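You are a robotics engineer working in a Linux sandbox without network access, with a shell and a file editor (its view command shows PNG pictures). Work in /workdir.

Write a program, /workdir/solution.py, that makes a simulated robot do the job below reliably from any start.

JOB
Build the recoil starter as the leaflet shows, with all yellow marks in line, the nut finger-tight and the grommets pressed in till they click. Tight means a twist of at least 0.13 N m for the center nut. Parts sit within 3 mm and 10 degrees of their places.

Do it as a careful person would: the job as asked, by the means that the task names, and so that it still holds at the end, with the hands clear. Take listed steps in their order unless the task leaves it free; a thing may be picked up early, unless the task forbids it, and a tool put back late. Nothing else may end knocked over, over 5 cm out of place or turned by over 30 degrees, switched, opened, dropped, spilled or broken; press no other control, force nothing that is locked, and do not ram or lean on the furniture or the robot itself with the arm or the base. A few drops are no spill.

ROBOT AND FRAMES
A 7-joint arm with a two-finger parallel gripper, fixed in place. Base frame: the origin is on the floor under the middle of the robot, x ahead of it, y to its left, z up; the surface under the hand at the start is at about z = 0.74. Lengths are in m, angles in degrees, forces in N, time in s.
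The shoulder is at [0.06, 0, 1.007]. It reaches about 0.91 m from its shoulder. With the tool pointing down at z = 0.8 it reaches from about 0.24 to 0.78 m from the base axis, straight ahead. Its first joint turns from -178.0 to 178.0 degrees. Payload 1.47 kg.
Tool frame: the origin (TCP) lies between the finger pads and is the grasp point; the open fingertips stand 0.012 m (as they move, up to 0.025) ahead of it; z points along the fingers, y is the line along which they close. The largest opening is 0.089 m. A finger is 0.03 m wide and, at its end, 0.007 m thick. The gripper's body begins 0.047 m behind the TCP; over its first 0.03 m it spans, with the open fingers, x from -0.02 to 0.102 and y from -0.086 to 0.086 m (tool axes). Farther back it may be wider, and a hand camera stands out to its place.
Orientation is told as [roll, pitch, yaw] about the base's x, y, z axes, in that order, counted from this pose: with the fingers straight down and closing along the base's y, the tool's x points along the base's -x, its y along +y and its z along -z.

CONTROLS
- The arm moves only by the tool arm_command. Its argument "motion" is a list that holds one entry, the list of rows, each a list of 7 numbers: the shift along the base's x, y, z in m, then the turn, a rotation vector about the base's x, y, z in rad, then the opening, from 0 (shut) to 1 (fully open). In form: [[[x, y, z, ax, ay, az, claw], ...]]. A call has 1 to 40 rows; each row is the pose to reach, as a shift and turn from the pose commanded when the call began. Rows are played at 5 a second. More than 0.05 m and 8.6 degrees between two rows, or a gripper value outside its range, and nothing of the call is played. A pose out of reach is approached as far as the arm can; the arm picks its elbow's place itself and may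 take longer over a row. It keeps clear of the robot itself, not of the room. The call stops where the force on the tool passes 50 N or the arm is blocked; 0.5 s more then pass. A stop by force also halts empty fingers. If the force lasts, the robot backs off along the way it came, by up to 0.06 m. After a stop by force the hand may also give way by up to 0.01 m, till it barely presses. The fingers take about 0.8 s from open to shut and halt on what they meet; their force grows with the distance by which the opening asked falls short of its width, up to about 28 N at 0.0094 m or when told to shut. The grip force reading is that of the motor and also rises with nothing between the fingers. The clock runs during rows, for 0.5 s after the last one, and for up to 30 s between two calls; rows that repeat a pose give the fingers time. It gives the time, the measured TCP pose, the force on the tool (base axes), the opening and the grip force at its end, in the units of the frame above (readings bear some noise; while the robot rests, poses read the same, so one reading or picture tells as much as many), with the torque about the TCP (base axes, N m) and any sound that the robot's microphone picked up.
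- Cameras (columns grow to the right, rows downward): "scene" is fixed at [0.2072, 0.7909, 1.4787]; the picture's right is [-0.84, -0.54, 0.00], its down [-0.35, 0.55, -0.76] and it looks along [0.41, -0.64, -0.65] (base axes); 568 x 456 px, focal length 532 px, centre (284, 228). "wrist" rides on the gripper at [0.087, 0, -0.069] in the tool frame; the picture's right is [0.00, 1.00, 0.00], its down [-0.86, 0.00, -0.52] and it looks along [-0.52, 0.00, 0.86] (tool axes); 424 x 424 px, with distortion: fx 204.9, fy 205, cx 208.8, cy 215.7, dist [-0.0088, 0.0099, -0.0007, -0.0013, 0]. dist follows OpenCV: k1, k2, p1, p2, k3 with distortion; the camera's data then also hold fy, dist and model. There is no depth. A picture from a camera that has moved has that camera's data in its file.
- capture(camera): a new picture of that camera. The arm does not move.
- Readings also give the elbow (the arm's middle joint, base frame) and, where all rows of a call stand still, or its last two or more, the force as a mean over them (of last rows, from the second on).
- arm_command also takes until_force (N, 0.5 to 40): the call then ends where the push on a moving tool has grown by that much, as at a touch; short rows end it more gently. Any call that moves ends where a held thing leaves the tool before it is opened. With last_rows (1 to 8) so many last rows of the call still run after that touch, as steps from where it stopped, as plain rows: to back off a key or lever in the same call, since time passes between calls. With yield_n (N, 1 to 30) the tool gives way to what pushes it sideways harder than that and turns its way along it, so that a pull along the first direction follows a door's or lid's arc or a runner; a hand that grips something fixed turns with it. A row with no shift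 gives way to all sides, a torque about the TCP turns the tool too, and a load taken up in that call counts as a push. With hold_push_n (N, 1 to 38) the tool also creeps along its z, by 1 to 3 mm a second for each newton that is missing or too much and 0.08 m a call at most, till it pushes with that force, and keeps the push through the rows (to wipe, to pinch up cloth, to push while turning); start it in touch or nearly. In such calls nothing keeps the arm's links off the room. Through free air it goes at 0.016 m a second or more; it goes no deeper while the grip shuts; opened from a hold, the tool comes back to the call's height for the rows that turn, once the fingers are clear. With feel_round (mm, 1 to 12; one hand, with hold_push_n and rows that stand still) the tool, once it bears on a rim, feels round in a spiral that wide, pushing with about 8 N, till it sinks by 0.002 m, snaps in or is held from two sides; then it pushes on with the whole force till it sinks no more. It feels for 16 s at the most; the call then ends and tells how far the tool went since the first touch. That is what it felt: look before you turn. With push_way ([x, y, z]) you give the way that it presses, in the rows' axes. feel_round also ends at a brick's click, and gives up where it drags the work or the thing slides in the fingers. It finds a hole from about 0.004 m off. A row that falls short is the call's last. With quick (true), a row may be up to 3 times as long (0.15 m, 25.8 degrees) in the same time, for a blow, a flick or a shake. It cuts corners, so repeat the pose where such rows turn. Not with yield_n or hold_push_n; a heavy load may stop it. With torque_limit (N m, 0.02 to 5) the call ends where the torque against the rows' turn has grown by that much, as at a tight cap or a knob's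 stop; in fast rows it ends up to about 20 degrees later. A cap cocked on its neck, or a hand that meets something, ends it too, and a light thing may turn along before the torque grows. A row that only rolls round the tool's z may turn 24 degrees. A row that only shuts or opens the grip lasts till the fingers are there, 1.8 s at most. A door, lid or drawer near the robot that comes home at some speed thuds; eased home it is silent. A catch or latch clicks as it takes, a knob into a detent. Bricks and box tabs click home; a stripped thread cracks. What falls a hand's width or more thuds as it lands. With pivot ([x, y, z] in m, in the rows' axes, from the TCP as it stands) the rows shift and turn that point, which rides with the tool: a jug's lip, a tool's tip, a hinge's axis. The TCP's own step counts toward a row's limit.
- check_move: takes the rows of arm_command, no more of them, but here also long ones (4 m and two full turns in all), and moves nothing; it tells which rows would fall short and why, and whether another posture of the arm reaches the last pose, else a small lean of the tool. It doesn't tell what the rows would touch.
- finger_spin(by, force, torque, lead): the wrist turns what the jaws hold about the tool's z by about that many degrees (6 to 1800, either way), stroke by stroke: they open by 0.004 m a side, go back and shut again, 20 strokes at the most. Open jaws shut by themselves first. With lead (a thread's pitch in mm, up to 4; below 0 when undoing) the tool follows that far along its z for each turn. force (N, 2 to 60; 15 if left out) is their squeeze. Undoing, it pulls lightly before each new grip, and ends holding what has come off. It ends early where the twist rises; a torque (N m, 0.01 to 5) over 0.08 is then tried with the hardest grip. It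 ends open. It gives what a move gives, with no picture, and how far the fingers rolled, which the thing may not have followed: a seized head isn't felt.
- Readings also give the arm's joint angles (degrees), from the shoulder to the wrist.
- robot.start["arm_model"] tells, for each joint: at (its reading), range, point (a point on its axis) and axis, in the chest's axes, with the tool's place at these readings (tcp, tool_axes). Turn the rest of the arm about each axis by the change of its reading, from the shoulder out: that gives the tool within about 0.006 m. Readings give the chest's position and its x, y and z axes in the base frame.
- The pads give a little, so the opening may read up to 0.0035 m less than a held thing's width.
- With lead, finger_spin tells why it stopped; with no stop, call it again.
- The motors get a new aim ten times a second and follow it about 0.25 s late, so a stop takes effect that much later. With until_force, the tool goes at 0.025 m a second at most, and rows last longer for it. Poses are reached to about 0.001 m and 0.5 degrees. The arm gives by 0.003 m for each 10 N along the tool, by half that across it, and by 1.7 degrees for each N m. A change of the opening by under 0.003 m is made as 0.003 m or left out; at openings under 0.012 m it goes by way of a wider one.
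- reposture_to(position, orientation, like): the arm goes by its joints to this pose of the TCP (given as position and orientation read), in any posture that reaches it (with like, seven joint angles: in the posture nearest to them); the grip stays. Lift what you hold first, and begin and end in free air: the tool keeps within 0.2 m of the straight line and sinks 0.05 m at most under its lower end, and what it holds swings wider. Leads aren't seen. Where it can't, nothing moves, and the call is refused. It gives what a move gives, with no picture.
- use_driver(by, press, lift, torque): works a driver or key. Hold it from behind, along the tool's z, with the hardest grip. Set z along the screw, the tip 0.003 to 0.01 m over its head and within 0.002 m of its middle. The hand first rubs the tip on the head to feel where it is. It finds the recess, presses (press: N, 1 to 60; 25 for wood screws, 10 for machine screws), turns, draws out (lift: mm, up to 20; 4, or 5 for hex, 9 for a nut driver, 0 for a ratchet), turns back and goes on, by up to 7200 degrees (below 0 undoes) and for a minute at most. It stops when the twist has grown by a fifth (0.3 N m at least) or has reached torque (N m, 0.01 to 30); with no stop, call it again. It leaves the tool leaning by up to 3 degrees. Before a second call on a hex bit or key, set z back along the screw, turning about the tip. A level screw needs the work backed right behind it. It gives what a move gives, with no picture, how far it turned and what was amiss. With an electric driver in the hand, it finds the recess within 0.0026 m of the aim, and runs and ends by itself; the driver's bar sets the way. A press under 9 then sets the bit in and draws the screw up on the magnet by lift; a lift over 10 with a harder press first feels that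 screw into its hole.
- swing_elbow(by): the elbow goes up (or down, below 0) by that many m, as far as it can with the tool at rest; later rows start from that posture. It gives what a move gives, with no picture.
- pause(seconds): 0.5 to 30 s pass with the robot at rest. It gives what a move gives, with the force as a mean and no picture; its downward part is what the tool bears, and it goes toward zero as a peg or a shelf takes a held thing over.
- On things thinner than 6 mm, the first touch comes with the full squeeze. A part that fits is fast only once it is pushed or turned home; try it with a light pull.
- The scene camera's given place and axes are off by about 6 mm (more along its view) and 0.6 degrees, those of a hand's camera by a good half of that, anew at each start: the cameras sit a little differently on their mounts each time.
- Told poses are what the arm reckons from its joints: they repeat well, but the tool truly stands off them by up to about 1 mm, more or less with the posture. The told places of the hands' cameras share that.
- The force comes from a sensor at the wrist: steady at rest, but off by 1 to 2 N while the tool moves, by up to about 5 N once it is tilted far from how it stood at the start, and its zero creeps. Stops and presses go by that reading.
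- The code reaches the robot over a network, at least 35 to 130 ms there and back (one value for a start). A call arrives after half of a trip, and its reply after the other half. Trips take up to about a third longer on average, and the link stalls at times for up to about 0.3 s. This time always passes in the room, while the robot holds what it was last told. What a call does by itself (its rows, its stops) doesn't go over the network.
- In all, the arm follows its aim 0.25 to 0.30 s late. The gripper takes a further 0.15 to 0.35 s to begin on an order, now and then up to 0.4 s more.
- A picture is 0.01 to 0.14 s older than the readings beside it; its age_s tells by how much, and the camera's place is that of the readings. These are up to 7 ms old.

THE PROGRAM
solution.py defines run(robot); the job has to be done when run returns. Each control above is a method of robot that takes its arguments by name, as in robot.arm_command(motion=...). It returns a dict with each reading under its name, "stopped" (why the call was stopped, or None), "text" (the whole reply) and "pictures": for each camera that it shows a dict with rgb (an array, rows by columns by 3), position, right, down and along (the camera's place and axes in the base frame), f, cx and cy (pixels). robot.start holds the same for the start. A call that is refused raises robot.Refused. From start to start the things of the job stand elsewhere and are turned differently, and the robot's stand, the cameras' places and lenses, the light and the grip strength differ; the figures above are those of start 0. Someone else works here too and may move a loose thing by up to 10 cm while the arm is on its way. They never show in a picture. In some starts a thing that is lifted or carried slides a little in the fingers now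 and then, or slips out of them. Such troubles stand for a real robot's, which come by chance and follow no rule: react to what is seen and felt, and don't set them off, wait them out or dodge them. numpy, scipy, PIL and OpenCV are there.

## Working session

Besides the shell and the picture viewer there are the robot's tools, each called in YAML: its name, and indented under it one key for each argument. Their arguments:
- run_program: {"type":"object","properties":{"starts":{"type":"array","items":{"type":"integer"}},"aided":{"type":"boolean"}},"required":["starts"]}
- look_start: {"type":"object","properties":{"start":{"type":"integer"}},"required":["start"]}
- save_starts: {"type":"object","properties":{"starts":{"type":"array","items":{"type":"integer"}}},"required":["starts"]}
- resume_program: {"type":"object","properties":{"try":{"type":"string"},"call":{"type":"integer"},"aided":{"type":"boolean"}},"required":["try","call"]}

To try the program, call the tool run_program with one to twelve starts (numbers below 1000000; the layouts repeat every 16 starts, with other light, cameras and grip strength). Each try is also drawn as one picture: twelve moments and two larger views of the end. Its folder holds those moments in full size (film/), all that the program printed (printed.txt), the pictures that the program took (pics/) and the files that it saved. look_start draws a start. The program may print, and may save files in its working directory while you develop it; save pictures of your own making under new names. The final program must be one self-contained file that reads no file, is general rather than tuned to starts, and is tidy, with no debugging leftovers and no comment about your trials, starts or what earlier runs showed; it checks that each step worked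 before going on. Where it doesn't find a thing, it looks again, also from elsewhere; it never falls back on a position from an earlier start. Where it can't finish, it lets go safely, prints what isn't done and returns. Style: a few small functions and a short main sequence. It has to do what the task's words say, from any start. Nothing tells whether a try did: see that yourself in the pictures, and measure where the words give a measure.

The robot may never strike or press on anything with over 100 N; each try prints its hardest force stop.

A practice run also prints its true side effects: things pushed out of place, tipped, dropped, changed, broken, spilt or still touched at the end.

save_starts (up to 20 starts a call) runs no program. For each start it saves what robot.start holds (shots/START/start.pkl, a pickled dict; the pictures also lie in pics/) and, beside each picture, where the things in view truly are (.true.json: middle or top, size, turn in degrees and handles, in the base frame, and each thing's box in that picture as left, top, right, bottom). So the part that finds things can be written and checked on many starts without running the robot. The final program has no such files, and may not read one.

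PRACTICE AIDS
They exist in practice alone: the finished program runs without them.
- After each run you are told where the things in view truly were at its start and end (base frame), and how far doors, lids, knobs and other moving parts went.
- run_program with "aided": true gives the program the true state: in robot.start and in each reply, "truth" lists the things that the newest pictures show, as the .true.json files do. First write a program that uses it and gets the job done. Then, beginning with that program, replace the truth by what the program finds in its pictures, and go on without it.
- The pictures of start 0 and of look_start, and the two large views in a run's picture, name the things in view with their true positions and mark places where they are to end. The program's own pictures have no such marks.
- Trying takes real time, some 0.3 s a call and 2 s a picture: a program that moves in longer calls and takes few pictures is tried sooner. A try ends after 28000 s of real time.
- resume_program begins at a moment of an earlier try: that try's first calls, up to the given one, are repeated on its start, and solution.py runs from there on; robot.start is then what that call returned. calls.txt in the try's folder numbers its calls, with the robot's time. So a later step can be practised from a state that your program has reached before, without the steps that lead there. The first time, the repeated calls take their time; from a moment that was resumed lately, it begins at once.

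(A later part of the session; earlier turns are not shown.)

```bash
cd /workdir; cat dev/p[0-3]_*.py
```

```text
"""Build the recoil starter, guided by the wrist camera and the force sensor."""
from dataclasses import dataclass, replace
from functools import cached_property

import cv2
import numpy as np
from scipy.optimize import least_squares
from scipy.spatial.transform import Rotation

MM = 0.001
UP = np.array([0.0, 0.0, 1.0])


class Trouble(Exception):
    """A step that could not be done."""


# ---------------------------------------------------------------- frames

def turn(axis, degrees):
    return Rotation.from_euler(axis, degrees, degrees=True).as_matrix()


def frame(position, rotation=np.eye(3)):
    pose = np.eye(4)
    pose[:3, :3], pose[:3, 3] = rotation, position
    return pose


def level(position, yaw=0.0):
    return frame(position, turn("z", yaw))


def raised(pose, height):
    return frame(height * UP) @ pose


def nudged(pose, step):
    """The pose shifted by step[:3] and turned about its own origin by step[3:]."""
    return frame(pose[:3, 3] + step[:3], Rotation.from_rotvec(step[3:]).as_matrix() @ pose[:3, :3])


def step_between(a, b):
    return np.r_[b[:3, 3] - a[:3, 3], Rotation.from_matrix(b[:3, :3] @ a[:3, :3].T).as_rotvec()]


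def apply(pose, points):
    return points @ pose[:3, :3].T + pose[:3, 3]


def yaw_of(pose):
    return np.degrees(np.arctan2(pose[1, 0], pose[0, 0]))


def tilt_of(pose):
    return angle_between(pose[:3, 2], UP)


def wrap(degrees):
    return (degrees + 180) % 360 - 180


def turned(pose, yaws):
    return [pose @ level([0, 0, 0], yaw) for yaw in yaws]


def square(radius, pitch=MM):
    """Level shifts that fill a square."""
    steps = np.arange(-round(radius / pitch), round(radius / pitch) + 1) * pitch
    return np.stack(np.meshgrid(steps, steps, 0), axis=-1).reshape(-1, 3)


def cube(radius, pitch):
    return np.concatenate([square(radius, pitch) + z * UP for z in np.arange(-radius, radius + pitch / 2, pitch)])


def angle_between(a, b):
    return np.degrees(np.arctan2(np.linalg.norm(np.cross(a, b)), a @ b))


def gap(a, b):
    """Level distance between two poses."""
    return np.linalg.norm(a[:2, 3] - b[:2, 3])


# ---------------------------------------------------------------- shapes of the parts
# A shape is a table of edge points. Each row has five vectors: the point, the edge's direction, the normal
# of the face on its left, that of a face which has to be turned away for the edge to show, and the tone by
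# which the first face differs from what lies beside it. Sizes are given in mm, from the foot of a part's
# bore, with x toward its mark.

ALWAYS, FAR, NEAR = range(3)    # where an edge shows from above
ANY, LIGHT, DARK = (0, 0, 0), (0.6, 0.6, 0.6), (-0.6, -0.6, -0.6)
YELLOW, BLUE, SLOT = (0.4, 0.4, -0.8), (-0.7, 0, 0.7), (-1, 0, 0)


def edge(points, normals, z, tone, side):
    points, normals = np.c_[points, np.full(len(points), z)] * MM, np.c_[normals, np.zeros(len(points))]
    faces = {ALWAYS: (UP, 0), FAR: (UP, normals), NEAR: (normals, -UP)}[side]
    return np.stack(np.broadcast_arrays(points, np.cross(UP, normals), *faces, tone), axis=1)


def ring(radius, z, tone=ANY, side=ALWAYS, at=(0, 0), arc=(0, 360)):
    count = int(np.clip(radius * 4, 20, 90) * (arc[1] - arc[0]) / 360)
    angles = np.radians(np.linspace(*arc, count, endpoint=False))
    normals = np.c_[np.cos(angles), np.sin(angles)]
    return edge(at + radius * normals, normals, z, tone, side)


def path(corners, z, tone=ANY, side=ALWAYS, pitch=1.2):
    """Straight edges that run counterclockwise round the inside."""
    pieces = []
    for a, b in zip(np.array(corners[:-1], float), np.array(corners[1:], float)):
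        length = np.linalg.norm(b - a)
        count = max(1, int((length - 1.5) / pitch))
        along = (b - a) / length
        points = (a + b) / 2 + np.outer(np.arange(count) - (count - 1) / 2, along) * pitch
        pieces.append(edge(points, np.tile([along[1], -along[0]], (count, 1)), z, tone, side))
    return np.vstack(pieces)


def circle(radius, arc=(0, 360), sides=24):
    return [(radius * np.cos(a), radius * np.sin(a)) for a in np.radians(np.linspace(*arc, sides + 1))]


def prism(corners, low, high, tone=ANY):
    """The outline, from any side, of an upright prism with these corners, the last of which is the first again."""
    runs = np.diff(np.c_[corners, np.zeros(len(corners))], axis=0)
    walls = np.cross(runs / np.linalg.norm(runs, axis=1, keepdims=True), UP)
    uprights = [[np.r_[corner, z] * MM, UP, left, right, tone] for z in np.arange(low + 1, high, 1.5)
                for corner, left, right in zip(corners, np.roll(walls, 1, axis=0), walls)]
    edges = np.vstack([path(corners, high, tone, FAR), path(corners, low, tone, NEAR), uprights])
    return np.vstack([edges, edges[:, [0, 1, 3, 2, 4]] * np.c_[[1, -1, 1, 1, 1]]])


def rotated(shape, rotation):
    return np.hstack([shape[:, :4] @ rotation.T, shape[:, 4:]])


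def spun(shape, angles):
    return np.vstack([rotated(shape, turn("z", angle)) for angle in angles])


def underside(shape):
    return rotated(shape, turn("x", 180))


FLOOR, RIM, STUD_TOP = 11 * MM, 24.8 * MM, 62 * MM
EAR_RADIUS, PIN_RADIUS = 92.4 * MM, 44 * MM
EAR_ANGLES, PIN_ANGLES = (60, 180, 300), (0, 120, 240)
SLOTS = spun(path([(47.3, -1.1), (68.2, -1.1), (68.2, 1.1), (47.3, 1.1), (47.3, -1.1)], 0, SLOT, pitch=6),
             range(6, 360, 12))
EAR_HOLES = spun(ring(5.1, 24.8, at=(92.4, 0)), EAR_ANGLES)
TOOTH = [(23.3, -4.6), (29.4, -7.8), (28.2, -0.3), (23.1, 4.6)]
TAB = [(29, -5), (37.5, -5), (37.5, 5), (29, 5)]
HEXAGON = circle(9.8, sides=6)
FIXTURE = np.vstack([    # points on the tops of the rim, the post, the lugs, the ears, the clamps and the base board
    np.vstack([ring(76.5, 24.8), ring(8, 24.8, at=(84, 0)), ring(8, 50), ring(4, 62), ring(7, 7, at=(33.5, 0)),
               spun(np.vstack([ring(12, 24.8, at=(x, 0)) for x in (86, 93)]), EAR_ANGLES),
               spun(path([(72, -8), (102, -8), (102, 8), (72, 8), (72, -8)], 39, pitch=4), (120, 240))])[:, 0],
    square(0.102, 6 * MM) + [-9 * MM, 0, -3.5 * MM]])


# Colours are ranges of brightness, redness and blueness, as logarithms relative to the table top.
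RED, AZURE = [(-2, 0.65, -0.45), (1, 3, 0.3)], [(-1.2, -2, 0.3), (1, -0.15, 2)]
GOLD, COPPER = [(-1.6, 0, -2.5), (0.7, 0.42, -0.58)], [(-1.3, 0.4, -1.2), (0.7, 0.85, -0.36)]
BLACK, CHARCOAL = [(-4, -0.3, -0.7), (-0.5, 0.45, 0.3)], [(-4, -0.2, -0.2), (-0.4, 0.15, 0.2)]
WHITE, STEEL = [(0.22, -0.15, -0.2), (2, 0.1, 0.1)], [(-0.1, -0.2, -0.16), (2, 0.12, 0.15)]
SHADE, GREY = [(-4, -3, -3), (-0.55, 3, 3)], [(-4, -0.22, -0.3), (4, 0.22, 0.3)]


@dataclass(eq=False)
class Part:
    name: str
    shape: np.ndarray       # its edges when it stands upright
    body: np.ndarray        # its edges from any side
    looks: list             # rings seen from above: inner and outer radius, colour, whether it has that colour
    height: float           # of its top face
    width: float = 0        # where it is held
    tips: float = 0         # height of the fingertips over its foot when it is held
    period: float = 0       # turn after which it looks the same; 0 for round parts
    two_sided: bool = False
    leeway: float = 3 * MM  # by which the opening may fall short of the width

    @property
    def middle(self):
        return (self.body[:, 0].min(axis=0) + self.body[:, 0].max(axis=0)) / 2

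    @property
    def radius(self):
        return np.ptp(self.body[:, 0], axis=0).max() / 2

    def overturned(self, pose):
        return pose @ frame(self.height * UP, turn("x", 180))


CASSETTE_FACE = np.vstack([ring(25.4, 12.3, DARK), ring(10.5, 12.3, LIGHT), ring(8.4, 12.3)])
PULLEY_FACE = np.vstack([
    ring(62.6, 13.4, LIGHT), ring(22.7, 24.3), ring(8.4, 24.4, DARK), ring(3.6, 24.4, DARK, at=(15.7, 0)),
    path([(53, -5.4), (61.8, 0), (53, 5.4), (53, -5.4)], 13.4, YELLOW, pitch=0.8)])
RETAINER_FACE = np.vstack([ring(43.9, 1.2), ring(14.5, 9.8), ring(4.3, 9.8, DARK)])

HOUSING = Part(
    "housing", np.vstack([SLOTS, EAR_HOLES, ring(75, 24.8, side=NEAR)]), None,
    [(12, 74, RED, True), (104, 120, RED, False)], 12 * MM)
CASSETTE = Part(
    "spring cassette", np.vstack([ring(28, 11.7, side=FAR), CASSETTE_FACE, path(TAB, 8, YELLOW, pitch=0.6)]),
    np.vstack([prism(circle(28, sides=48), 0, 12), prism(TAB + TAB[:1], 0, 7.5, YELLOW), CASSETTE_FACE, ring(28, 12),
               prism(np.add(circle(1.8, sides=6), (15.7, 0)), 12, 20), underside(ring(8.4, 0)), underside(ring(28, 0))]),
    [(0, 23, CHARCOAL, True), (32, 40, CHARCOAL, False)], 12.3 * MM, 56 * MM, 2.5 * MM, 360)
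PULLEY = Part(
    "rope pulley", PULLEY_FACE, np.vstack([prism(circle(62.6, sides=72), 0, 13.4, LIGHT), PULLEY_FACE]),
    [(26, 54, WHITE, True), (0, 6, WHITE, False), (68, 76, WHITE, False)], 24.4 * MM, 45.4 * MM, 15.2 * MM, 360)
PAWL = Part(
    "starter pawl", np.vstack([
        path([(5.7, -4.6), TOOTH[0]], 10.1, BLUE), path(TOOTH, 10.1, BLUE, FAR), path(TOOTH, 0, BLUE, NEAR),
        path([TOOTH[-1], (5.7, 4.6)], 10.1, BLUE), ring(7.3, 10.1, BLUE, FAR, arc=(48, 320)),
        ring(7.3, 0, BLUE, NEAR, arc=(48, 320)), ring(3.15, 10.1, DARK)]),
    np.vstack([prism(TOOTH + circle(7.3, (39, 321), 16) + TOOTH[:1], 0, 10.1, BLUE), ring(3.15, 10.1, DARK),
               underside(ring(3.15, 0, DARK))]),
    [(4, 6.5, AZURE, True), (0, 2, SHADE, True)], 10.1 * MM, 14.6 * MM, 4.5 * MM, 360)
SPRING = Part(
    "friction spring", np.vstack([ring(10.9, 8, DARK, FAR), ring(10.9, 0.8, DARK, NEAR)]),
    prism(circle(10.9), 0.5, 8.5, DARK),
    [(7.5, 10, BLACK, True), (0, 5.5, BLACK, False), (2.6, 4, WHITE, False), (13, 17, BLACK, False)],
    9 * MM, 22 * MM, 1.5 * MM, two_sided=True)
RETAINER = Part(
    "pawl retainer", RETAINER_FACE, np.vstack([prism(circle(43.9, sides=72), 0, 1.2), RETAINER_FACE]),
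    [(7, 41, GOLD, True), (47, 54, GOLD, False)], 10 * MM, 29 * MM, 3 * MM)
WASHER = Part(
    "copper washer", np.vstack([ring(11, 2), ring(4.3, 2)]), np.vstack([prism(circle(11), 0, 2), ring(4.3, 2)]),
    [(5, 8.5, COPPER, True), (13, 17, COPPER, False)], 2 * MM, 22 * MM, -3.5 * MM, two_sided=True)
NUT = Part(
    "center nut", np.vstack([path(HEXAGON, 11.5), ring(4.3, 11.5, DARK)]),
    np.vstack([prism(HEXAGON, 0, 11.5), ring(4.3, 11.5, DARK), underside(ring(4.3, 0, DARK))]),
    [(5.3, 7.5, STEEL, True), (0, 2.7, SHADE, True), (11.5, 15, WHITE, False)],
    12 * MM, 17 * MM, 3 * MM, 60, two_sided=True)
GROMMET = Part(
    "mounting grommet", np.vstack([
        ring(9.45, 16.7, DARK, FAR), ring(9.45, 8.2, DARK, NEAR), ring(4.3, 18.4, LIGHT), ring(2.55, 18.4, DARK)]),
    np.vstack([prism(circle(9.45), 7.5, 17, DARK), prism(circle(4.8), 0, 7, DARK), ring(4.3, 18.4, LIGHT)]),
    [(5.5, 8, BLACK, True), (2.6, 4, STEEL, True), (12, 16, BLACK, False)], 18.4 * MM, 19 * MM, 10 * MM)

# ---------------------------------------------------------------- pictures

CAMERA = frame([0.087, 0, -0.069], turn("y", -31.18) @ turn("z", 90))
FLAT, UPRIGHT, ANY_WAY = (0, 1, 5), (0, 1, 2, 5), range(6)    # the directions in which a fit may move a pose


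def reach_of_tips(width):
    """How far the fingertips stand ahead of the TCP at this opening."""
    return np.interp(width / MM, [18, 26, 35, 49, 62, 76, 89], [25.2, 25.1, 24.6, 23, 20.6, 17.1, 12.4]) * MM


class View:
    """A picture with the place that it was taken from."""

    def __init__(self, picture):
        self.image = picture["rgb"].astype(np.float32)
        self.focal = np.array([picture["f"], picture.get("fy", picture["f"])])
        self.centre = np.array([picture["cx"], picture["cy"]])
        self.dist = picture.get("dist", np.zeros(5))
        axes = np.column_stack([picture["right"], picture["down"], picture["along"]])
        self.camera = frame(picture["position"], Rotation.from_matrix(axes).as_matrix())
        self.clear = np.pad(np.ones_like(self.image[6:, 6:, 0], np.uint8), 3)
        smooth = cv2.GaussianBlur(self.image, (0, 0), 0.8)
        self.slopes = [cv2.Sobel(smooth, -1, *d, scale=-0.125) for d in ((1, 0), (0, 1))]
        grey = cv2.GaussianBlur(np.log(self.image.mean(axis=2) + 8), (0, 0), 0.8)
        self.edges = np.hypot(cv2.Sobel(grey, -1, 1, 0), cv2.Sobel(grey, -1, 0, 1)) / 8

    def mount(self, tool, mount, width):
        """Put the camera at its true place on the tool, and blank out the gripper."""
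        self.tool, self.camera, self.width = tool, tool @ mount, width
        self.clear[3:-3, 3:-3] = 1
        pad = [(-0.7, -0.5), (8, -0.5), (-0.7, 40), (12, 30)]
        linkage = [(0, 35), (12, 28), (45, 45), (0, 55), (70, 62)]
        for outline in (pad, linkage):
            for side in (1, -1):
                corners = [(x, side * (width / 2 + y * MM), reach_of_tips(width) - z * MM)
                           for x in (-0.0155, 0.0155) for y, z in outline]
                pixels = self.project(apply(tool, np.array(corners)))
                cv2.fillConvexPoly(self.clear, cv2.convexHull(np.rint(pixels).astype(np.int32)), 0)
        self.clear[int(self.project(apply(tool, np.array([0.026, 0, -0.044])))[1]):] = 0
        return self

    def project(self, points, camera=None):
        camera = self.camera if camera is None else camera
        q = (points - camera[:3, 3]) @ camera[:3, :3]
        depth = np.maximum(q[..., 2], 1e-3)
        x, y = q[..., 0] / depth, q[..., 1] / depth
        k1, k2, p1, p2 = self.dist[:4]
        r = x * x + y * y
        k = 1 + k1 * r + k2 * r * r
        bent = [x * k + 2 * p1 * x * y + p2 * (r + 2 * x * x), y * k + p1 * (r + 2 * y * y) + 2 * p2 * x * y]
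        return self.centre + self.focal * np.stack(bent, -1)

    def sample(self, pixels, image=None, mode=cv2.INTER_CUBIC):
        pixels = np.atleast_2d(pixels).astype(np.float32)
        pixels = pixels[None] if pixels.ndim == 2 else pixels
        return cv2.remap(self.image if image is None else image, pixels, None, mode)

    def sees(self, pixels):
        return self.sample(pixels, self.clear, cv2.INTER_NEAREST).reshape(pixels.shape[:-1]) > 0

    @cached_property
    def table(self):
        """The colour of the table top, which is the commonest grey."""
        colours = self.image[self.clear > 0]
        return np.median(colours[colours.min(axis=1) >= 0.65 * colours.max(axis=1)], axis=0)

    def tints(self, pixels):
        """Brightness, redness and blueness relative to the table top."""
        logs = np.log((self.sample(pixels).clip(0) + 8) / (self.table + 8))
        return np.dstack([logs.mean(axis=2), logs[..., 0] - logs[..., 1], logs[..., 2] - logs[..., 1]])

    def clutter(self, points, coloured=0.0):
        """How much shows at each point: the strength of edges, and so much more where it is not grey."""
        pixels = self.project(points)
        return np.hypot(self.sample(pixels, self.edges), coloured * (1 - likeness(self.tints(pixels), GREY)))[0]

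    def ground(self, z):
        """A square grid of points at height z that spans the picture, and the grid's pitch."""
        distance = (z - self.camera[2, 3]) / self.camera[2, 2]
        middle, pitch = self.camera[:3, 3] + distance * self.camera[:3, 2], 0.75 * distance / self.focal[0]
        return middle + square(320 * pitch, pitch).reshape(641, 641, 3), pitch


def shown_edges(shape, pose, view):
    """The shape's edge points that the view shows, with their pixels and their normals there."""
    sight = apply(np.linalg.inv(pose), view.camera[:3, 3]) - shape[:, 0]
    shape = shape[(np.sum(sight * shape[:, 2], axis=1) > 0) & (np.sum(sight * shape[:, 3], axis=1) <= 0)]
    pixels = view.project(apply(pose, shape[:, 0]))
    along = view.project(apply(pose, shape[:, 0] + 0.1 * MM * shape[:, 1])) - pixels
    across = np.c_[-along[:, 1], along[:, 0]] / np.linalg.norm(along, axis=1, keepdims=True)
    keep = view.sees(pixels) & view.sees(pixels + across) & view.sees(pixels - across)
    return shape[keep], pixels[keep], across[keep]


def trace(shape, pose, view, span):
    """Find each shown edge point in the picture, within span pixels of where it should be."""
    shape, pixels, across = shown_edges(shape, pose, view)
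    if len(shape) == 0:
        return shape[:, 0], pixels, across, np.zeros(0)
    offsets = np.arange(-span - 0.75, span + 0.76, 0.25)
    lines = pixels[:, None] + offsets[:, None] * across[:, None]
    sideways = 0.6 * across[:, None, ::-1] * [1, -1]
    profiles = sum(view.sample(lines + k * sideways) for k in (-1, 0, 1)) / 3
    drops, offsets = profiles[:, :-4] - profiles[:, 4:], offsets[2:-2]
    tones = shape[:, None, 4]
    strength = np.where(tones.any(axis=2), np.sum(drops * tones, axis=2), np.linalg.norm(drops, axis=2))
    before, middle, after = strength[:, :-2], strength[:, 1:-1], strength[:, 2:]
    crests = middle * (middle > before) * (middle >= after) * np.exp(-(offsets[1:-1] / span) ** 2)
    best = (np.arange(len(shape)), crests.argmax(axis=1))
    a, b, c = before[best], middle[best], after[best]
    found = offsets[1:-1][best[1]] + 0.125 * (a - c) / np.minimum(a - 2 * b + c, -1e-6)
    weight = np.clip((b - 3) / 12, 0, 1) * (crests[best] > 0)
    return shape[:, 0], pixels + np.clip(found, -span, span)[:, None] * across, across, weight


def misses(traced, pose, view, camera=None):
    points, pixels, across, _ = traced
    return np.sum((view.project(apply(pose, points), camera) - pixels) * across, axis=1)


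def fit(shape, pose, views, free, spans=(3, 2, 1.5, 1.5)):
    """Move the pose, in its free directions, till the shape's edges lie on those in the pictures.
    Returns the pose and the share of the edge points that agree with it."""
    unit = np.eye(6)[list(free)] * np.r_[[MM] * 3, [np.radians(2)] * 3]
    for span in spans:
        traces = [trace(shape, pose, view, span) for view in views]
        weight = np.concatenate([t[3] for t in traces])
        if np.count_nonzero(weight) < 12:
            return pose, 0.0

        def errors(x):
            moved = nudged(pose, x @ unit)
            return np.concatenate([misses(t, moved, v) for t, v in zip(traces, views)])

        x = np.zeros(len(unit))
        miss = errors(x)
        slope = np.reshape([errors(0.01 * e) - miss for e in np.eye(len(unit))], (-1, len(miss))).T / 0.01
        for _ in range(8):
            trust = weight / (1 + ((miss + slope @ x) / (0.2 * span)) ** 2)
            x = np.linalg.solve(slope.T * trust @ slope + 0.02 * np.eye(len(x)), -slope.T * trust @ miss)
        pose = nudged(pose, x @ unit)
    return pose, float(np.mean(weight * (np.abs(miss + slope @ x) < 0.6)))


def score(shape, pose, views):
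    """The share of the edge points that agree with the pose as it is."""
    return fit(shape, pose, views, (), (1.5,))[1]


def agreement(shape, pose, shifts, view):
    """How well the shape's edges suit the picture, for each of the shifts of its pose."""
    shown, _, across = shown_edges(shape, pose, view)
    if len(shown) < 12:
        return np.zeros(len(shifts))
    pixels, tones = view.project(apply(pose, shown[:, 0]) + shifts[:, None]), shown[:, 4]
    drops = sum(view.sample(pixels, s, cv2.INTER_LINEAR) * across[:, k, None] for k, s in enumerate(view.slopes))
    strength = np.where(tones.any(axis=1), np.sum(drops * tones, axis=2), np.linalg.norm(drops, axis=2))
    return np.mean(np.tanh(strength / 15), axis=1)


def ranked(shape, poses, shifts, views):
    """The poses, each with its best shift, in the order in which they suit the pictures."""
    scores = np.array([sum(agreement(shape, pose, shifts, view) for view in views) for pose in poses])
    return [frame(shifts[scores[k].argmax()]) @ poses[k] for k in np.argsort(-scores.max(axis=1))]


def match(shape, poses, shifts, view):
    return ranked(shape, poses, shifts, [view])[0]


def best_turn(shape, period, pose, shifts, views):
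    """The pose, turned about the part's own axis as it suits the pictures best."""
    return ranked(shape, turned(pose, range(0, period or 1, 3)), shifts, views)[0]


def likeness(tints, colour):
    low, high = np.float32(colour)
    return np.clip(np.minimum(tints - low, high - tints) / np.float32([0.3, 0.1, 0.1]) + 0.5, 0, 1).min(axis=2)


def band(inner, outer):
    """A filter that takes the mean over a ring, with radii in pixels."""
    size = int(outer) + 1
    radius = np.hypot(*np.mgrid[-size:size + 1, -size:size + 1])
    weights = np.clip(np.minimum(radius - (inner or -1), outer - radius) + 0.5, 0, 1)
    return np.float32(weights / weights.sum())


def peaks(scores, points, least, apart, most):
    """The best scores with their points, no two of them nearer than apart."""
    found = []
    while scores.max() > least and len(found) < most:
        point = points.reshape(-1, 3)[scores.argmax()]
        found.append((float(scores.max()), point))
        scores = scores * (np.linalg.norm((points - point)[..., :2], axis=-1) >= apart)
    return found


def ring_scores(looks, view, z):
    """How well the colours round each point of a grid at height z suit the looks."""
    grid, pitch = view.ground(z)
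    pixels = view.project(grid)
    tints, seen = view.tints(pixels), view.sees(pixels).astype(np.float32)
    scores = np.ones_like(seen)
    for inner, outer, colour, wanted in looks:
        mean = band(inner * MM / pitch, outer * MM / pitch)
        suits = likeness(tints, colour) if wanted else 1 - likeness(tints, colour)
        scores *= cv2.filter2D(suits * seen, -1, mean) / np.maximum(cv2.filter2D(seen, -1, mean), 0.7)
    return scores, grid


def spots(part, view, z):
    """Where the picture has the colours of a part that stands at height z, as scores and positions."""
    scores, grid = ring_scores(part.looks, view, z + part.height)
    return peaks(scores, grid - part.height * UP, 0.35, 1.5 * max(part.looks[0][1], 8) * MM, 7)
```

```bash
cd /workdir; cat dev/p4_*.py dev/p5_*.py
```

```text
# ---------------------------------------------------------------- the arm

SHOULDER = np.array([0.06, 0, 1.007])
DOWN = np.diag([-1.0, 1.0, -1.0])
WIDEST = 0.0888
LOOKING_DOWN = 31


def pointing(yaw, tilt=0.0):
    """The tool's axes with the camera standing out toward yaw and the fingers leaning that way."""
    return turn("z", yaw) @ turn("y", -tilt) @ turn("x", 180)


def bearing(position):
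    return np.degrees(np.arctan2(position[1] - SHOULDER[1], position[0] - SHOULDER[0]))


def reachable(pose, stretch=0.638):
    axis = pose[:3, 2]
    wrist = pose[:3, 3] - 0.247 * axis - SHOULDER
    aside = np.linalg.norm(np.cross(wrist, axis)) - 0.076
    return (np.linalg.norm(wrist[:2]) > 0.18 and np.hypot(wrist @ axis, aside) < stretch
            and abs(wrap(yaw_of(pose) - bearing(pose[:3, 3]))) < 155)


def between(a, b, step):
    """Poses from a to b on a way round the shoulder, with the wrist turning so that it keeps off its stop."""
    sides = np.array([bearing(p[:3, 3]) for p in (a, b)])
    yaws = sides + wrap(np.array([yaw_of(a), yaw_of(b)]) - sides)
    near, far = (turn("z", -side) @ (p[:3, 3] - SHOULDER) for side, p in zip(sides, (a, b)))
    first, last = (turn("z", -yaw) @ p[:3, :3] for yaw, p in zip(yaws, (a, b)))
    lean = Rotation.from_matrix(last @ first.T).as_rotvec()
    length = np.hypot(np.linalg.norm(far - near), max(near[0], far[0]) * np.radians(np.ptp(sides)))
    count = max(1, length / step, np.hypot(np.ptp(yaws), np.degrees(np.linalg.norm(lean))) / 7.5)
    return [frame(SHOULDER + turn("z", sides @ [1 - k, k]) @ (near + k * (far - near)),
                  turn("z", yaws @ [1 - k, k]) @ Rotation.from_rotvec(k * lean).as_matrix() @ first)
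            for k in np.linspace(0, 1, int(np.ceil(count)) + 1)[1:]]


def viewpoint(target, distance, yaw, tilt):
    """The tool's pose from which the camera has the target in its middle."""
    camera = frame([0, 0, 0], pointing(yaw, tilt)) @ CAMERA
    return frame(target - distance * camera[:3, 2] - camera[:3, 3], pointing(yaw, tilt))


def overhead(target, distance=0.2, aside=0, tilt=LOOKING_DOWN):
    """The viewpoint in reach that comes nearest to the tilt, or None if the target is too far."""
    tilts = sorted(range(1, 54, 2), key=lambda other: abs(other - tilt))
    poses = (viewpoint(target, distance, bearing(target) + aside, other) for other in tilts)
    return next((pose for pose in poses if reachable(pose) and reachable(raised(pose, 0.03))), None)


class Hand:
    """Moves the tool to poses in the base frame and takes pictures from it."""

    def __init__(self, robot):
        self.robot, self.claw, self.mount = robot, 1.0, CAMERA
        self.latched = False    # whether a click was heard, and no pop since
        self.note(robot.start)

    def note(self, reply):
        self.reply, self.width, heard = reply, reply["grip_width"], str(reply.get("heard"))
        self.latched = (self.latched or "snap" in heard or "click" in heard) and "pop" not in heard
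        self.aim = self.pose = frame(reply["position"], turn("xyz", reply["orientation"]) @ DOWN)
        return reply

    def at(self, pose):
        error = step_between(pose, self.pose)
        return np.linalg.norm(error[:3]) < 2 * MM and np.linalg.norm(error[3:]) < 0.03

    def play(self, poses, **options):
        """Pass through the poses. Tells whether that went without a stop."""
        rows = [[*map(float, step_between(self.aim, pose)), self.claw] for pose in poses]
        stopped = self.note(self.robot.arm_command(motion=[rows], **options))["stopped"]
        if not stopped and self.at(poses[-1]):
            self.aim = nudged(poses[-1], 0.35 * step_between(poses[-1], self.pose))
        return not stopped

    def move(self, *goals, step=0.035, **options):
        """Go through the goals. Tells whether that went without a stop."""
        poses = [self.aim]
        for goal in goals:
            poses += between(poses[-1], goal, step)
        poses = poses[1:] + [poses[-1]] * 2
        while poses:
            turns = np.cumsum([np.linalg.norm(step_between(a, b)[3:]) for a, b in zip([self.aim] + poses, poses)])
            count = min(40, int(np.sum(turns < 2.9)))
            if not self.play(poses[:count], **options):
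                return False
            poses = poses[count:]
        return True

    def go(self, *goals, **options):
        """A move through free air, which has to arrive."""
        for route in (goals, goals[-1:], goals[-1:]):
            if not self.move(*route, **options):
                raise Trouble(f"the arm {self.reply['stopped']}")
            if self.at(goals[-1]):
                return
        raise Trouble("the arm fell short of its goal")

    def travel(self, goal, height, step=0.035):
        """Go up to the height, across, and down to the goal."""
        self.go(*[raised(p, height - p[2, 3]) for p in (self.aim, goal) if p[2, 3] < height - MM], goal, step=step)

    def feel(self, goal, force=5, step=0.005):
        """Go slowly toward the goal till something is touched. Tells whether the way was free."""
        return self.move(goal, step=step, until_force=force)

    def press(self, force, **options):
        """Push straight down with this force."""
        self.play([self.aim] * 8, hold_push_n=force, push_way=[0, 0, -1], **options)

    def open_to(self, width):
        self.claw = float(np.clip(width / WIDEST, 0, 1))
        self.play([self.aim] * 3)

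    def crooked(self):
        angles = self.reply["joint angles"]
        return abs(angles[2]) > 35 or abs(angles[4]) > 60

    def reposture(self, position):
        """Point down at the position with the elbow up and the wrist in the middle of its range."""
        side = bearing(position)
        self.note(self.robot.reposture_to(position=position.tolist(), orientation=[0, 0, wrap(side + 180)],
                                          like=[side, 30, 0, 95, 0, 65, 0]))

    def look(self):
        view = View(self.robot.capture(camera="wrist")["pictures"]["wrist"])
        return view.mount(frame(self.pose[:3, 3], view.camera[:3, :3] @ CAMERA[:3, :3].T), self.mount, self.width)


# ---------------------------------------------------------------- finding things

TABLE = 0.74
CLEAR = TABLE + FLOOR + STUD_TOP + 0.037    # height of the TCP at which the empty hand passes over everything
HIGH = CLEAR + 0.07
LEANING = 6     # tilt from which a part counts as not level
SURE = 0.65     # share of found edges that leaves no doubt about a part


def on_table(side, radius):
    """The point of the table top at this bearing and distance from the shoulder."""
    return SHOULDER * [1, 1, 0] + turn("z", side) @ [radius, 0, TABLE]


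def sweep(hand, side, again=0):
    """Pictures of the table from above, round the bearing side; from other places each time again."""
    offsets, radius = [((24, 0, -24, -48), 0.56), ((-40, -12, 12, 40), 0.5), ((60, 30, 5, -25, -60), 0.58)][again % 3]
    hand.claw = 1.0
    for offset in offsets:
        hand.travel(viewpoint(on_table(side + offset, radius), 0.31, side + offset, LOOKING_DOWN + 3), CLEAR, step=0.04)
        yield hand.look()


def spot_housing(hand):
    """The rough middle of the housing, from the scene camera or else from a search with the hand."""
    def candidates(view):
        return [spot for spot in spots(HOUSING, view, TABLE + FLOOR) if spot[0] > 0.5 and overhead(spot[1]) is not None]

    found = candidates(View(hand.robot.start["pictures"]["scene"]))
    hand.reposture(max(found, key=lambda spot: spot[0])[1] * [1, 1, 0] + HIGH * UP if found else hand.pose[:3, 3])
    if not found:
        found = [spot for again in (0, 2) for view in sweep(hand, 0, again) for spot in candidates(view)]
    if not found:
        raise Trouble("the housing was not found")
    return max(found, key=lambda spot: spot[0])[1]


def sight_housing(view):
    """The housing's pose in a picture from above, with x toward its yellow lugs."""
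    found = spots(HOUSING, view, TABLE + FLOOR)
    if not found:
        raise Trouble("the housing was not found from above")
    grid, _ = view.ground(TABLE + FLOOR)
    pixels = view.project(grid)
    red = likeness(view.tints(pixels), RED) * (np.linalg.norm(grid - found[0][1], axis=2) < 0.11)
    middle = np.tensordot(red, grid, 2) / red.sum()
    yellow = (view.sample(pixels) @ [0, 1, -1]) * (np.linalg.norm(grid - middle, axis=2) < 0.055)
    lugs = np.mean(grid[yellow > 0.6 * yellow.max()], axis=0)
    guesses = [turned(level(middle + dz * MM * UP), range(0, 12, 2)) for dz in range(-30, 31, 10)]
    pose, _ = max((fit(SLOTS, match(SLOTS, guess, square(0.018, 1.5 * MM), view), [view], UPRIGHT) for guess in guesses),
                  key=lambda found: found[1])
    toward = apply(np.linalg.inv(pose), lugs)
    slots = round(np.degrees(np.arctan2(toward[1], toward[0])) / 12) + np.array([-1, 0, 1])
    return max((fit(HOUSING.shape, p, [view], UPRIGHT) for p in turned(pose, 12 * slots)), key=lambda f: f[1])[0]


def calibrate(hand, middle):
    """Look at the housing from all round, to learn both its pose and the camera's place on the hand."""
    target, side = middle + RIM * UP, bearing(middle)
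    hand.go(overhead(target, 0.24))
    view = hand.look()
    housing = sight_housing(view)
    along = view.camera[:3, 2] * (middle[2] - housing[2, 3]) / view.camera[2, 2]
    hand.mount, housing = np.linalg.inv(view.tool) @ frame(along) @ view.camera, frame(along) @ housing
    views = [view.mount(view.tool, hand.mount, view.width)]
    for yaw, tilt, distance in [(0, 55, 0.2), (-45, 20, 0.19), (-100, 0, 0.18), (0, 0, 0.18), (100, 0, 0.18),
                                (45, 20, 0.19)]:
        hand.go(viewpoint(housing[:3, 3] + RIM * UP, distance, side + yaw, tilt))
        views.append(hand.look())
    fits = [fit(HOUSING.shape, match(HOUSING.shape, turned(housing, (-2, 0, 2)), square(0.012), view), [view], UPRIGHT)
            for view in views]
    traces = [(trace(HOUSING.shape, pose, view, 1.5), view) for view, (pose, share) in zip(views, fits) if share > 0.6]
    if len(traces) < 5:
        raise Trouble("the housing could not be measured")

    def solution(x):
        return hand.mount @ nudged(np.eye(4), x[:6]), nudged(housing, np.r_[x[6:9], 0, 0, x[9]])

    def errors(x):
        mount, pose = solution(x)
        return np.concatenate([misses(t, pose, view, view.tool @ mount) * t[3] for t, view in traces])

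    hand.mount, housing = solution(least_squares(errors, np.zeros(10), loss="cauchy", f_scale=0.4, x_scale=MM).x)
    log('cal', [round(f[1], 2) for f in fits], ms(step_between(CAMERA, hand.mount)), ps(housing))
    return housing


def sightings(part, view):
    """The parts of this kind that a picture from above shows, as scores and poses."""
    found = []
    for score, position in spots(part, view, TABLE + 5 * MM):
        pose = match(part.shape, [level(position)], square(0.007), view)
        pose = best_turn(part.shape, part.period, pose, square(MM), [view])
        fitted, share = fit(part.shape, pose, [view], UPRIGHT)
        found.append((score * share, fitted) if -0.025 < fitted[2, 3] - pose[2, 3] < 0.06 else (score * share / 2, pose))
    return found


def triangulate(part, pose, views):
    """The part's pose from a picture from above, where it was seen at pose, and from slanting ones after it."""
    ray = views[0].camera[:3, 3] - pose[:3, 3]
    shifts = np.concatenate([square(MM) + k * MM * ray / ray[2] for k in range(-24, 25)])
    pose, share = fit(part.shape, match(part.shape, [pose], shifts, views[-1]), views, UPRIGHT)
    leans = [nudged(pose, np.r_[0, 0, 0, turn("z", yaw)[0] * 0.35]) for yaw in range(0, 360, 60)]
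    leaning, better = max((fit(part.shape, p, views, ANY_WAY) for p in [pose] + leans), key=lambda f: f[1])
    log('  tri', ps(pose), round(share, 2), 'lean', ps(leaning), round(better, 2))
    if tilt_of(leaning) > LEANING and better > share + 0.1:
        pose = leaning
    if min(fit(part.shape, pose, [view], FLAT, (1.5,))[1] for view in views) < 0.35 or pose[2, 3] < TABLE - 4 * MM:
        raise Trouble(f"the {part.name} is not where it was seen")
    if part is PAWL:
        log('  mirror', [round(fit(part.body, p, views, UPRIGHT)[1], 2) for p in (pose, part.overturned(pose))])
    if part is PAWL and np.diff([fit(part.body, p, views, UPRIGHT)[1] for p in (pose, part.overturned(pose))]) > 0:
        raise Trouble(f"the {part.name} lies upside down")
    return pose


def changes(part, before, after):
    """Where something of the part's size has come or gone between two sweeps, as scores and positions."""
    pitch, near, middle = 1.5 * MM, np.ones((3, 3)), np.mean([view.camera[:3, 3] for view in after], axis=0)
    grids = np.array([(middle * [1, 1, 0] + z * UP + square(360 * pitch, pitch)).reshape(721, 721, 3)
                      for z in TABLE + np.arange(5, 66, 6) * MM], np.float32)
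    scores = []
    for grid in grids:
        change, count = 0, 0
        for views in zip(before, after):
            pixels = [view.project(grid) for view in views]
            old, new = (view.tints(p) for view, p in zip(views, pixels))
            seen = views[0].sees(pixels[0]) & views[1].sees(pixels[1])
            excess = np.maximum(new - cv2.dilate(old, near), cv2.erode(old, near) - new).max(axis=2)
            change, count = change + seen * np.clip((excess - 0.07) / 0.15, 0, 1), count + seen
        scores.append(cv2.filter2D(change / np.maximum(count, 1.5), -1, band(0, part.radius / pitch)))
    return peaks(np.array(scores), grids, 0.08, part.radius + 0.008, 5)


def examine(hand, part, position):
    """Look from several sides at a part that may lie in any way. Gives its pose, the share of its edges
    that were found and the picture from above."""
    hand.claw, views = 1.0, []
    for aside, tilt in [(0, LOOKING_DOWN), (-60, 0), (0, 0), (60, 0)]:
        if (pose := overhead(position, 0.2, aside, tilt)) is not None:
            hand.travel(pose, CLEAR)
            views.append(hand.look())
    pose, share = tumbled(part, position, views)
    if share < SURE:
        pose, share = max((pose, share), tumbled(part, apply(pose, part.middle), views), key=lambda f: f[1])
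    return pose, share, views[0]


def tumbled(part, position, views):
    """The pose on or near the position, at any attitude, that suits the pictures best, and its share of found edges."""
    body = part.body - np.outer([1, 0, 0, 0, 0], part.middle)
    spins = range(0, part.period, 30) if part in (PAWL, NUT) else [0]
    tilts = np.degrees(np.arccos(np.linspace(0.99, 0.6 if part in (PULLEY, RETAINER) else -0.99, 100)))
    attitudes = [turn("zyz", [spin, tilt, 137.5 * k]) for k, tilt in enumerate(tilts) for spin in spins]
    poses = [frame(position + lift * UP, axes) for axes in attitudes
             for lift in np.arange(0, max(MM, np.max(body[:, 0] @ -axes[2]) - 5 * MM), 0.016)]
    guesses = ranked(body[::len(body) // 120], poses, cube(7 * MM + part.radius / 8, 2 * MM), views)[:40]
    pose = max((fit(body, guess, views, ANY_WAY) for guess in guesses), key=lambda f: f[1])[0] @ frame(-part.middle)
    if part.period:
        pose = orient(part, pose, views)
    pose, share = fit(part.body, pose, views, ANY_WAY)
    return part.overturned(pose) if part.two_sided and tilt_of(pose) > 90 else pose, share


def orient(part, pose, views):
    """The pose, turned and overturned so that the part's coloured edges suit the pictures; in doubt, upright."""
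    marks = part.body if part is NUT else part.body[np.ptp(part.body[:, 4], axis=1) > 0]
    sides = [pose] if part is PULLEY else [pose, part.overturned(pose)]
    fits = [fit(part.body, best_turn(marks, part.period, side, square(0), views), views, ANY_WAY) for side in sides]
    log('  sides', [(round(tilt_of(p)), round(s, 2), round(score(marks, p, views), 2)) for p, s in fits])
    return max(fits, key=lambda f: f[1] + score(marks, f[0], views) + 0.06 * f[0][2, 2])[0]


class Bench:
    """What is known of the table: the housing, the parts built into it, and pictures of the rest."""

    def __init__(self, hand):
        self.hand, self.built = hand, []
        self.housing = calibrate(hand, spot_housing(hand))
        self.views, self.visited = [], []

    def survey(self, again=0):
        self.straighten()
        self.views, self.visited = list(sweep(self.hand, bearing(self.housing[:3, 3]), again)), []
        return self.views

    def straighten(self):
        """Undo the drift of the arm's posture, high over the housing."""
        if self.hand.crooked():
            position = self.housing[:3, 3] * [1, 1, 0] + HIGH * UP
            self.hand.travel(frame(position, pointing(bearing(position))), CLEAR)
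            self.hand.reposture(position)

    def loose(self, part, view, least):
        """The sightings of this kind of part that score well enough, are in reach and are not built in."""
        return [(score, pose) for score, pose in sightings(part, view)
                if score > least and overhead(pose[:3, 3]) is not None
                and all(gap(pose, seat.pose) > 8 * MM for seat in self.built if seat.part is part)]

    def inspect(self, part, guess):
        """Look down on the guess, and follow the part if it lies aside. Gives its pose and the picture."""
        self.hand.claw = 1.0
        for _ in range(3):
            self.hand.travel(overhead(guess[:3, 3] * [1, 1, 0] + (TABLE + 0.015) * UP), CLEAR, step=0.04)
            view = self.hand.look()
            found = self.loose(part, view, 0.3)
            log('  seen', part.name, [(round(s, 2), ps(p)) for s, p in found])
            if not found:
                return None
            pose = max(found, key=lambda seen: seen[0] - 2 * gap(seen[1], guess))[1]
            if gap(pose, guess) < 0.03:
                return pose, view
            guess = pose
        return None

    def find(self, part, hint=None):
        """A loose part of this kind, looked for at the hint, then where the surveys show one."""
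        found = hint is not None and self.inspect(part, hint)
        for again in range(4):
            if again and not found:
                self.survey(again - 1)
            seen = [] if found else [seen for view in self.views for seen in self.loose(part, view, 0.15)]
            for _, guess in sorted(seen, key=lambda seen: -seen[0]):
                if not found and all(gap(guess, place) > 0.025 for kind, place in self.visited if kind is part):
                    found = self.inspect(part, guess)
                    self.visited.append((part, found[0] if found else guess))
            if found:
                return found
        raise Trouble(f"no loose {part.name} was found")

    def find_stray(self, part, hint, before):
        """A part in any attitude, looked for at the hint, then where the table differs from the pictures before.
        Gives its pose and a picture from above, or None."""
        found = changes(part, before, self.survey())
        log('  changes', [(round(s, 2), np.round(p * 1000).astype(int).tolist()) for s, p in found])
        places = [place for _, place in found]
        if hint is not None:
            last = apply(hint, part.middle)
            places = [last] + [place for place in places if np.linalg.norm(place - last) > 6 * MM]
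        best = 0.4, None
        for place in places:
            if best[0] < SURE and overhead(place) is not None:
                pose, share, view = examine(self.hand, part, place)
                log('  stray', ps(pose), round(share, 2))
                if share > best[0] and all(gap(pose, seat.pose) > 8 * MM for seat in self.built if seat.part is part):
                    best = share, (pose, view)
        return best[1]

    def obstacles(self):
        """Points on the housing and on what is built into it."""
        return np.vstack([apply(self.housing, FIXTURE)] + [apply(s.pose, s.part.body[:, 0]) for s in self.built])

    def free_spot(self):
        """The barest place on the table among those where the hand can lean far both ways."""
        def mess(side):
            points = on_table(side, 0.53) + square(0.11, 2 * MM)
            seen = [np.where(view.sees(view.project(points)), view.clutter(points, 0.1), -1) for view in self.views]
            return np.mean(np.minimum(np.max(seen, axis=0) ** 2, 0.04))

        log('  mess', [round(mess(s) ** .5 * 1000) for s in range(-40, 46, 5)])
        return on_table(min(range(-40, 46, 5), key=mess), 0.51)
```

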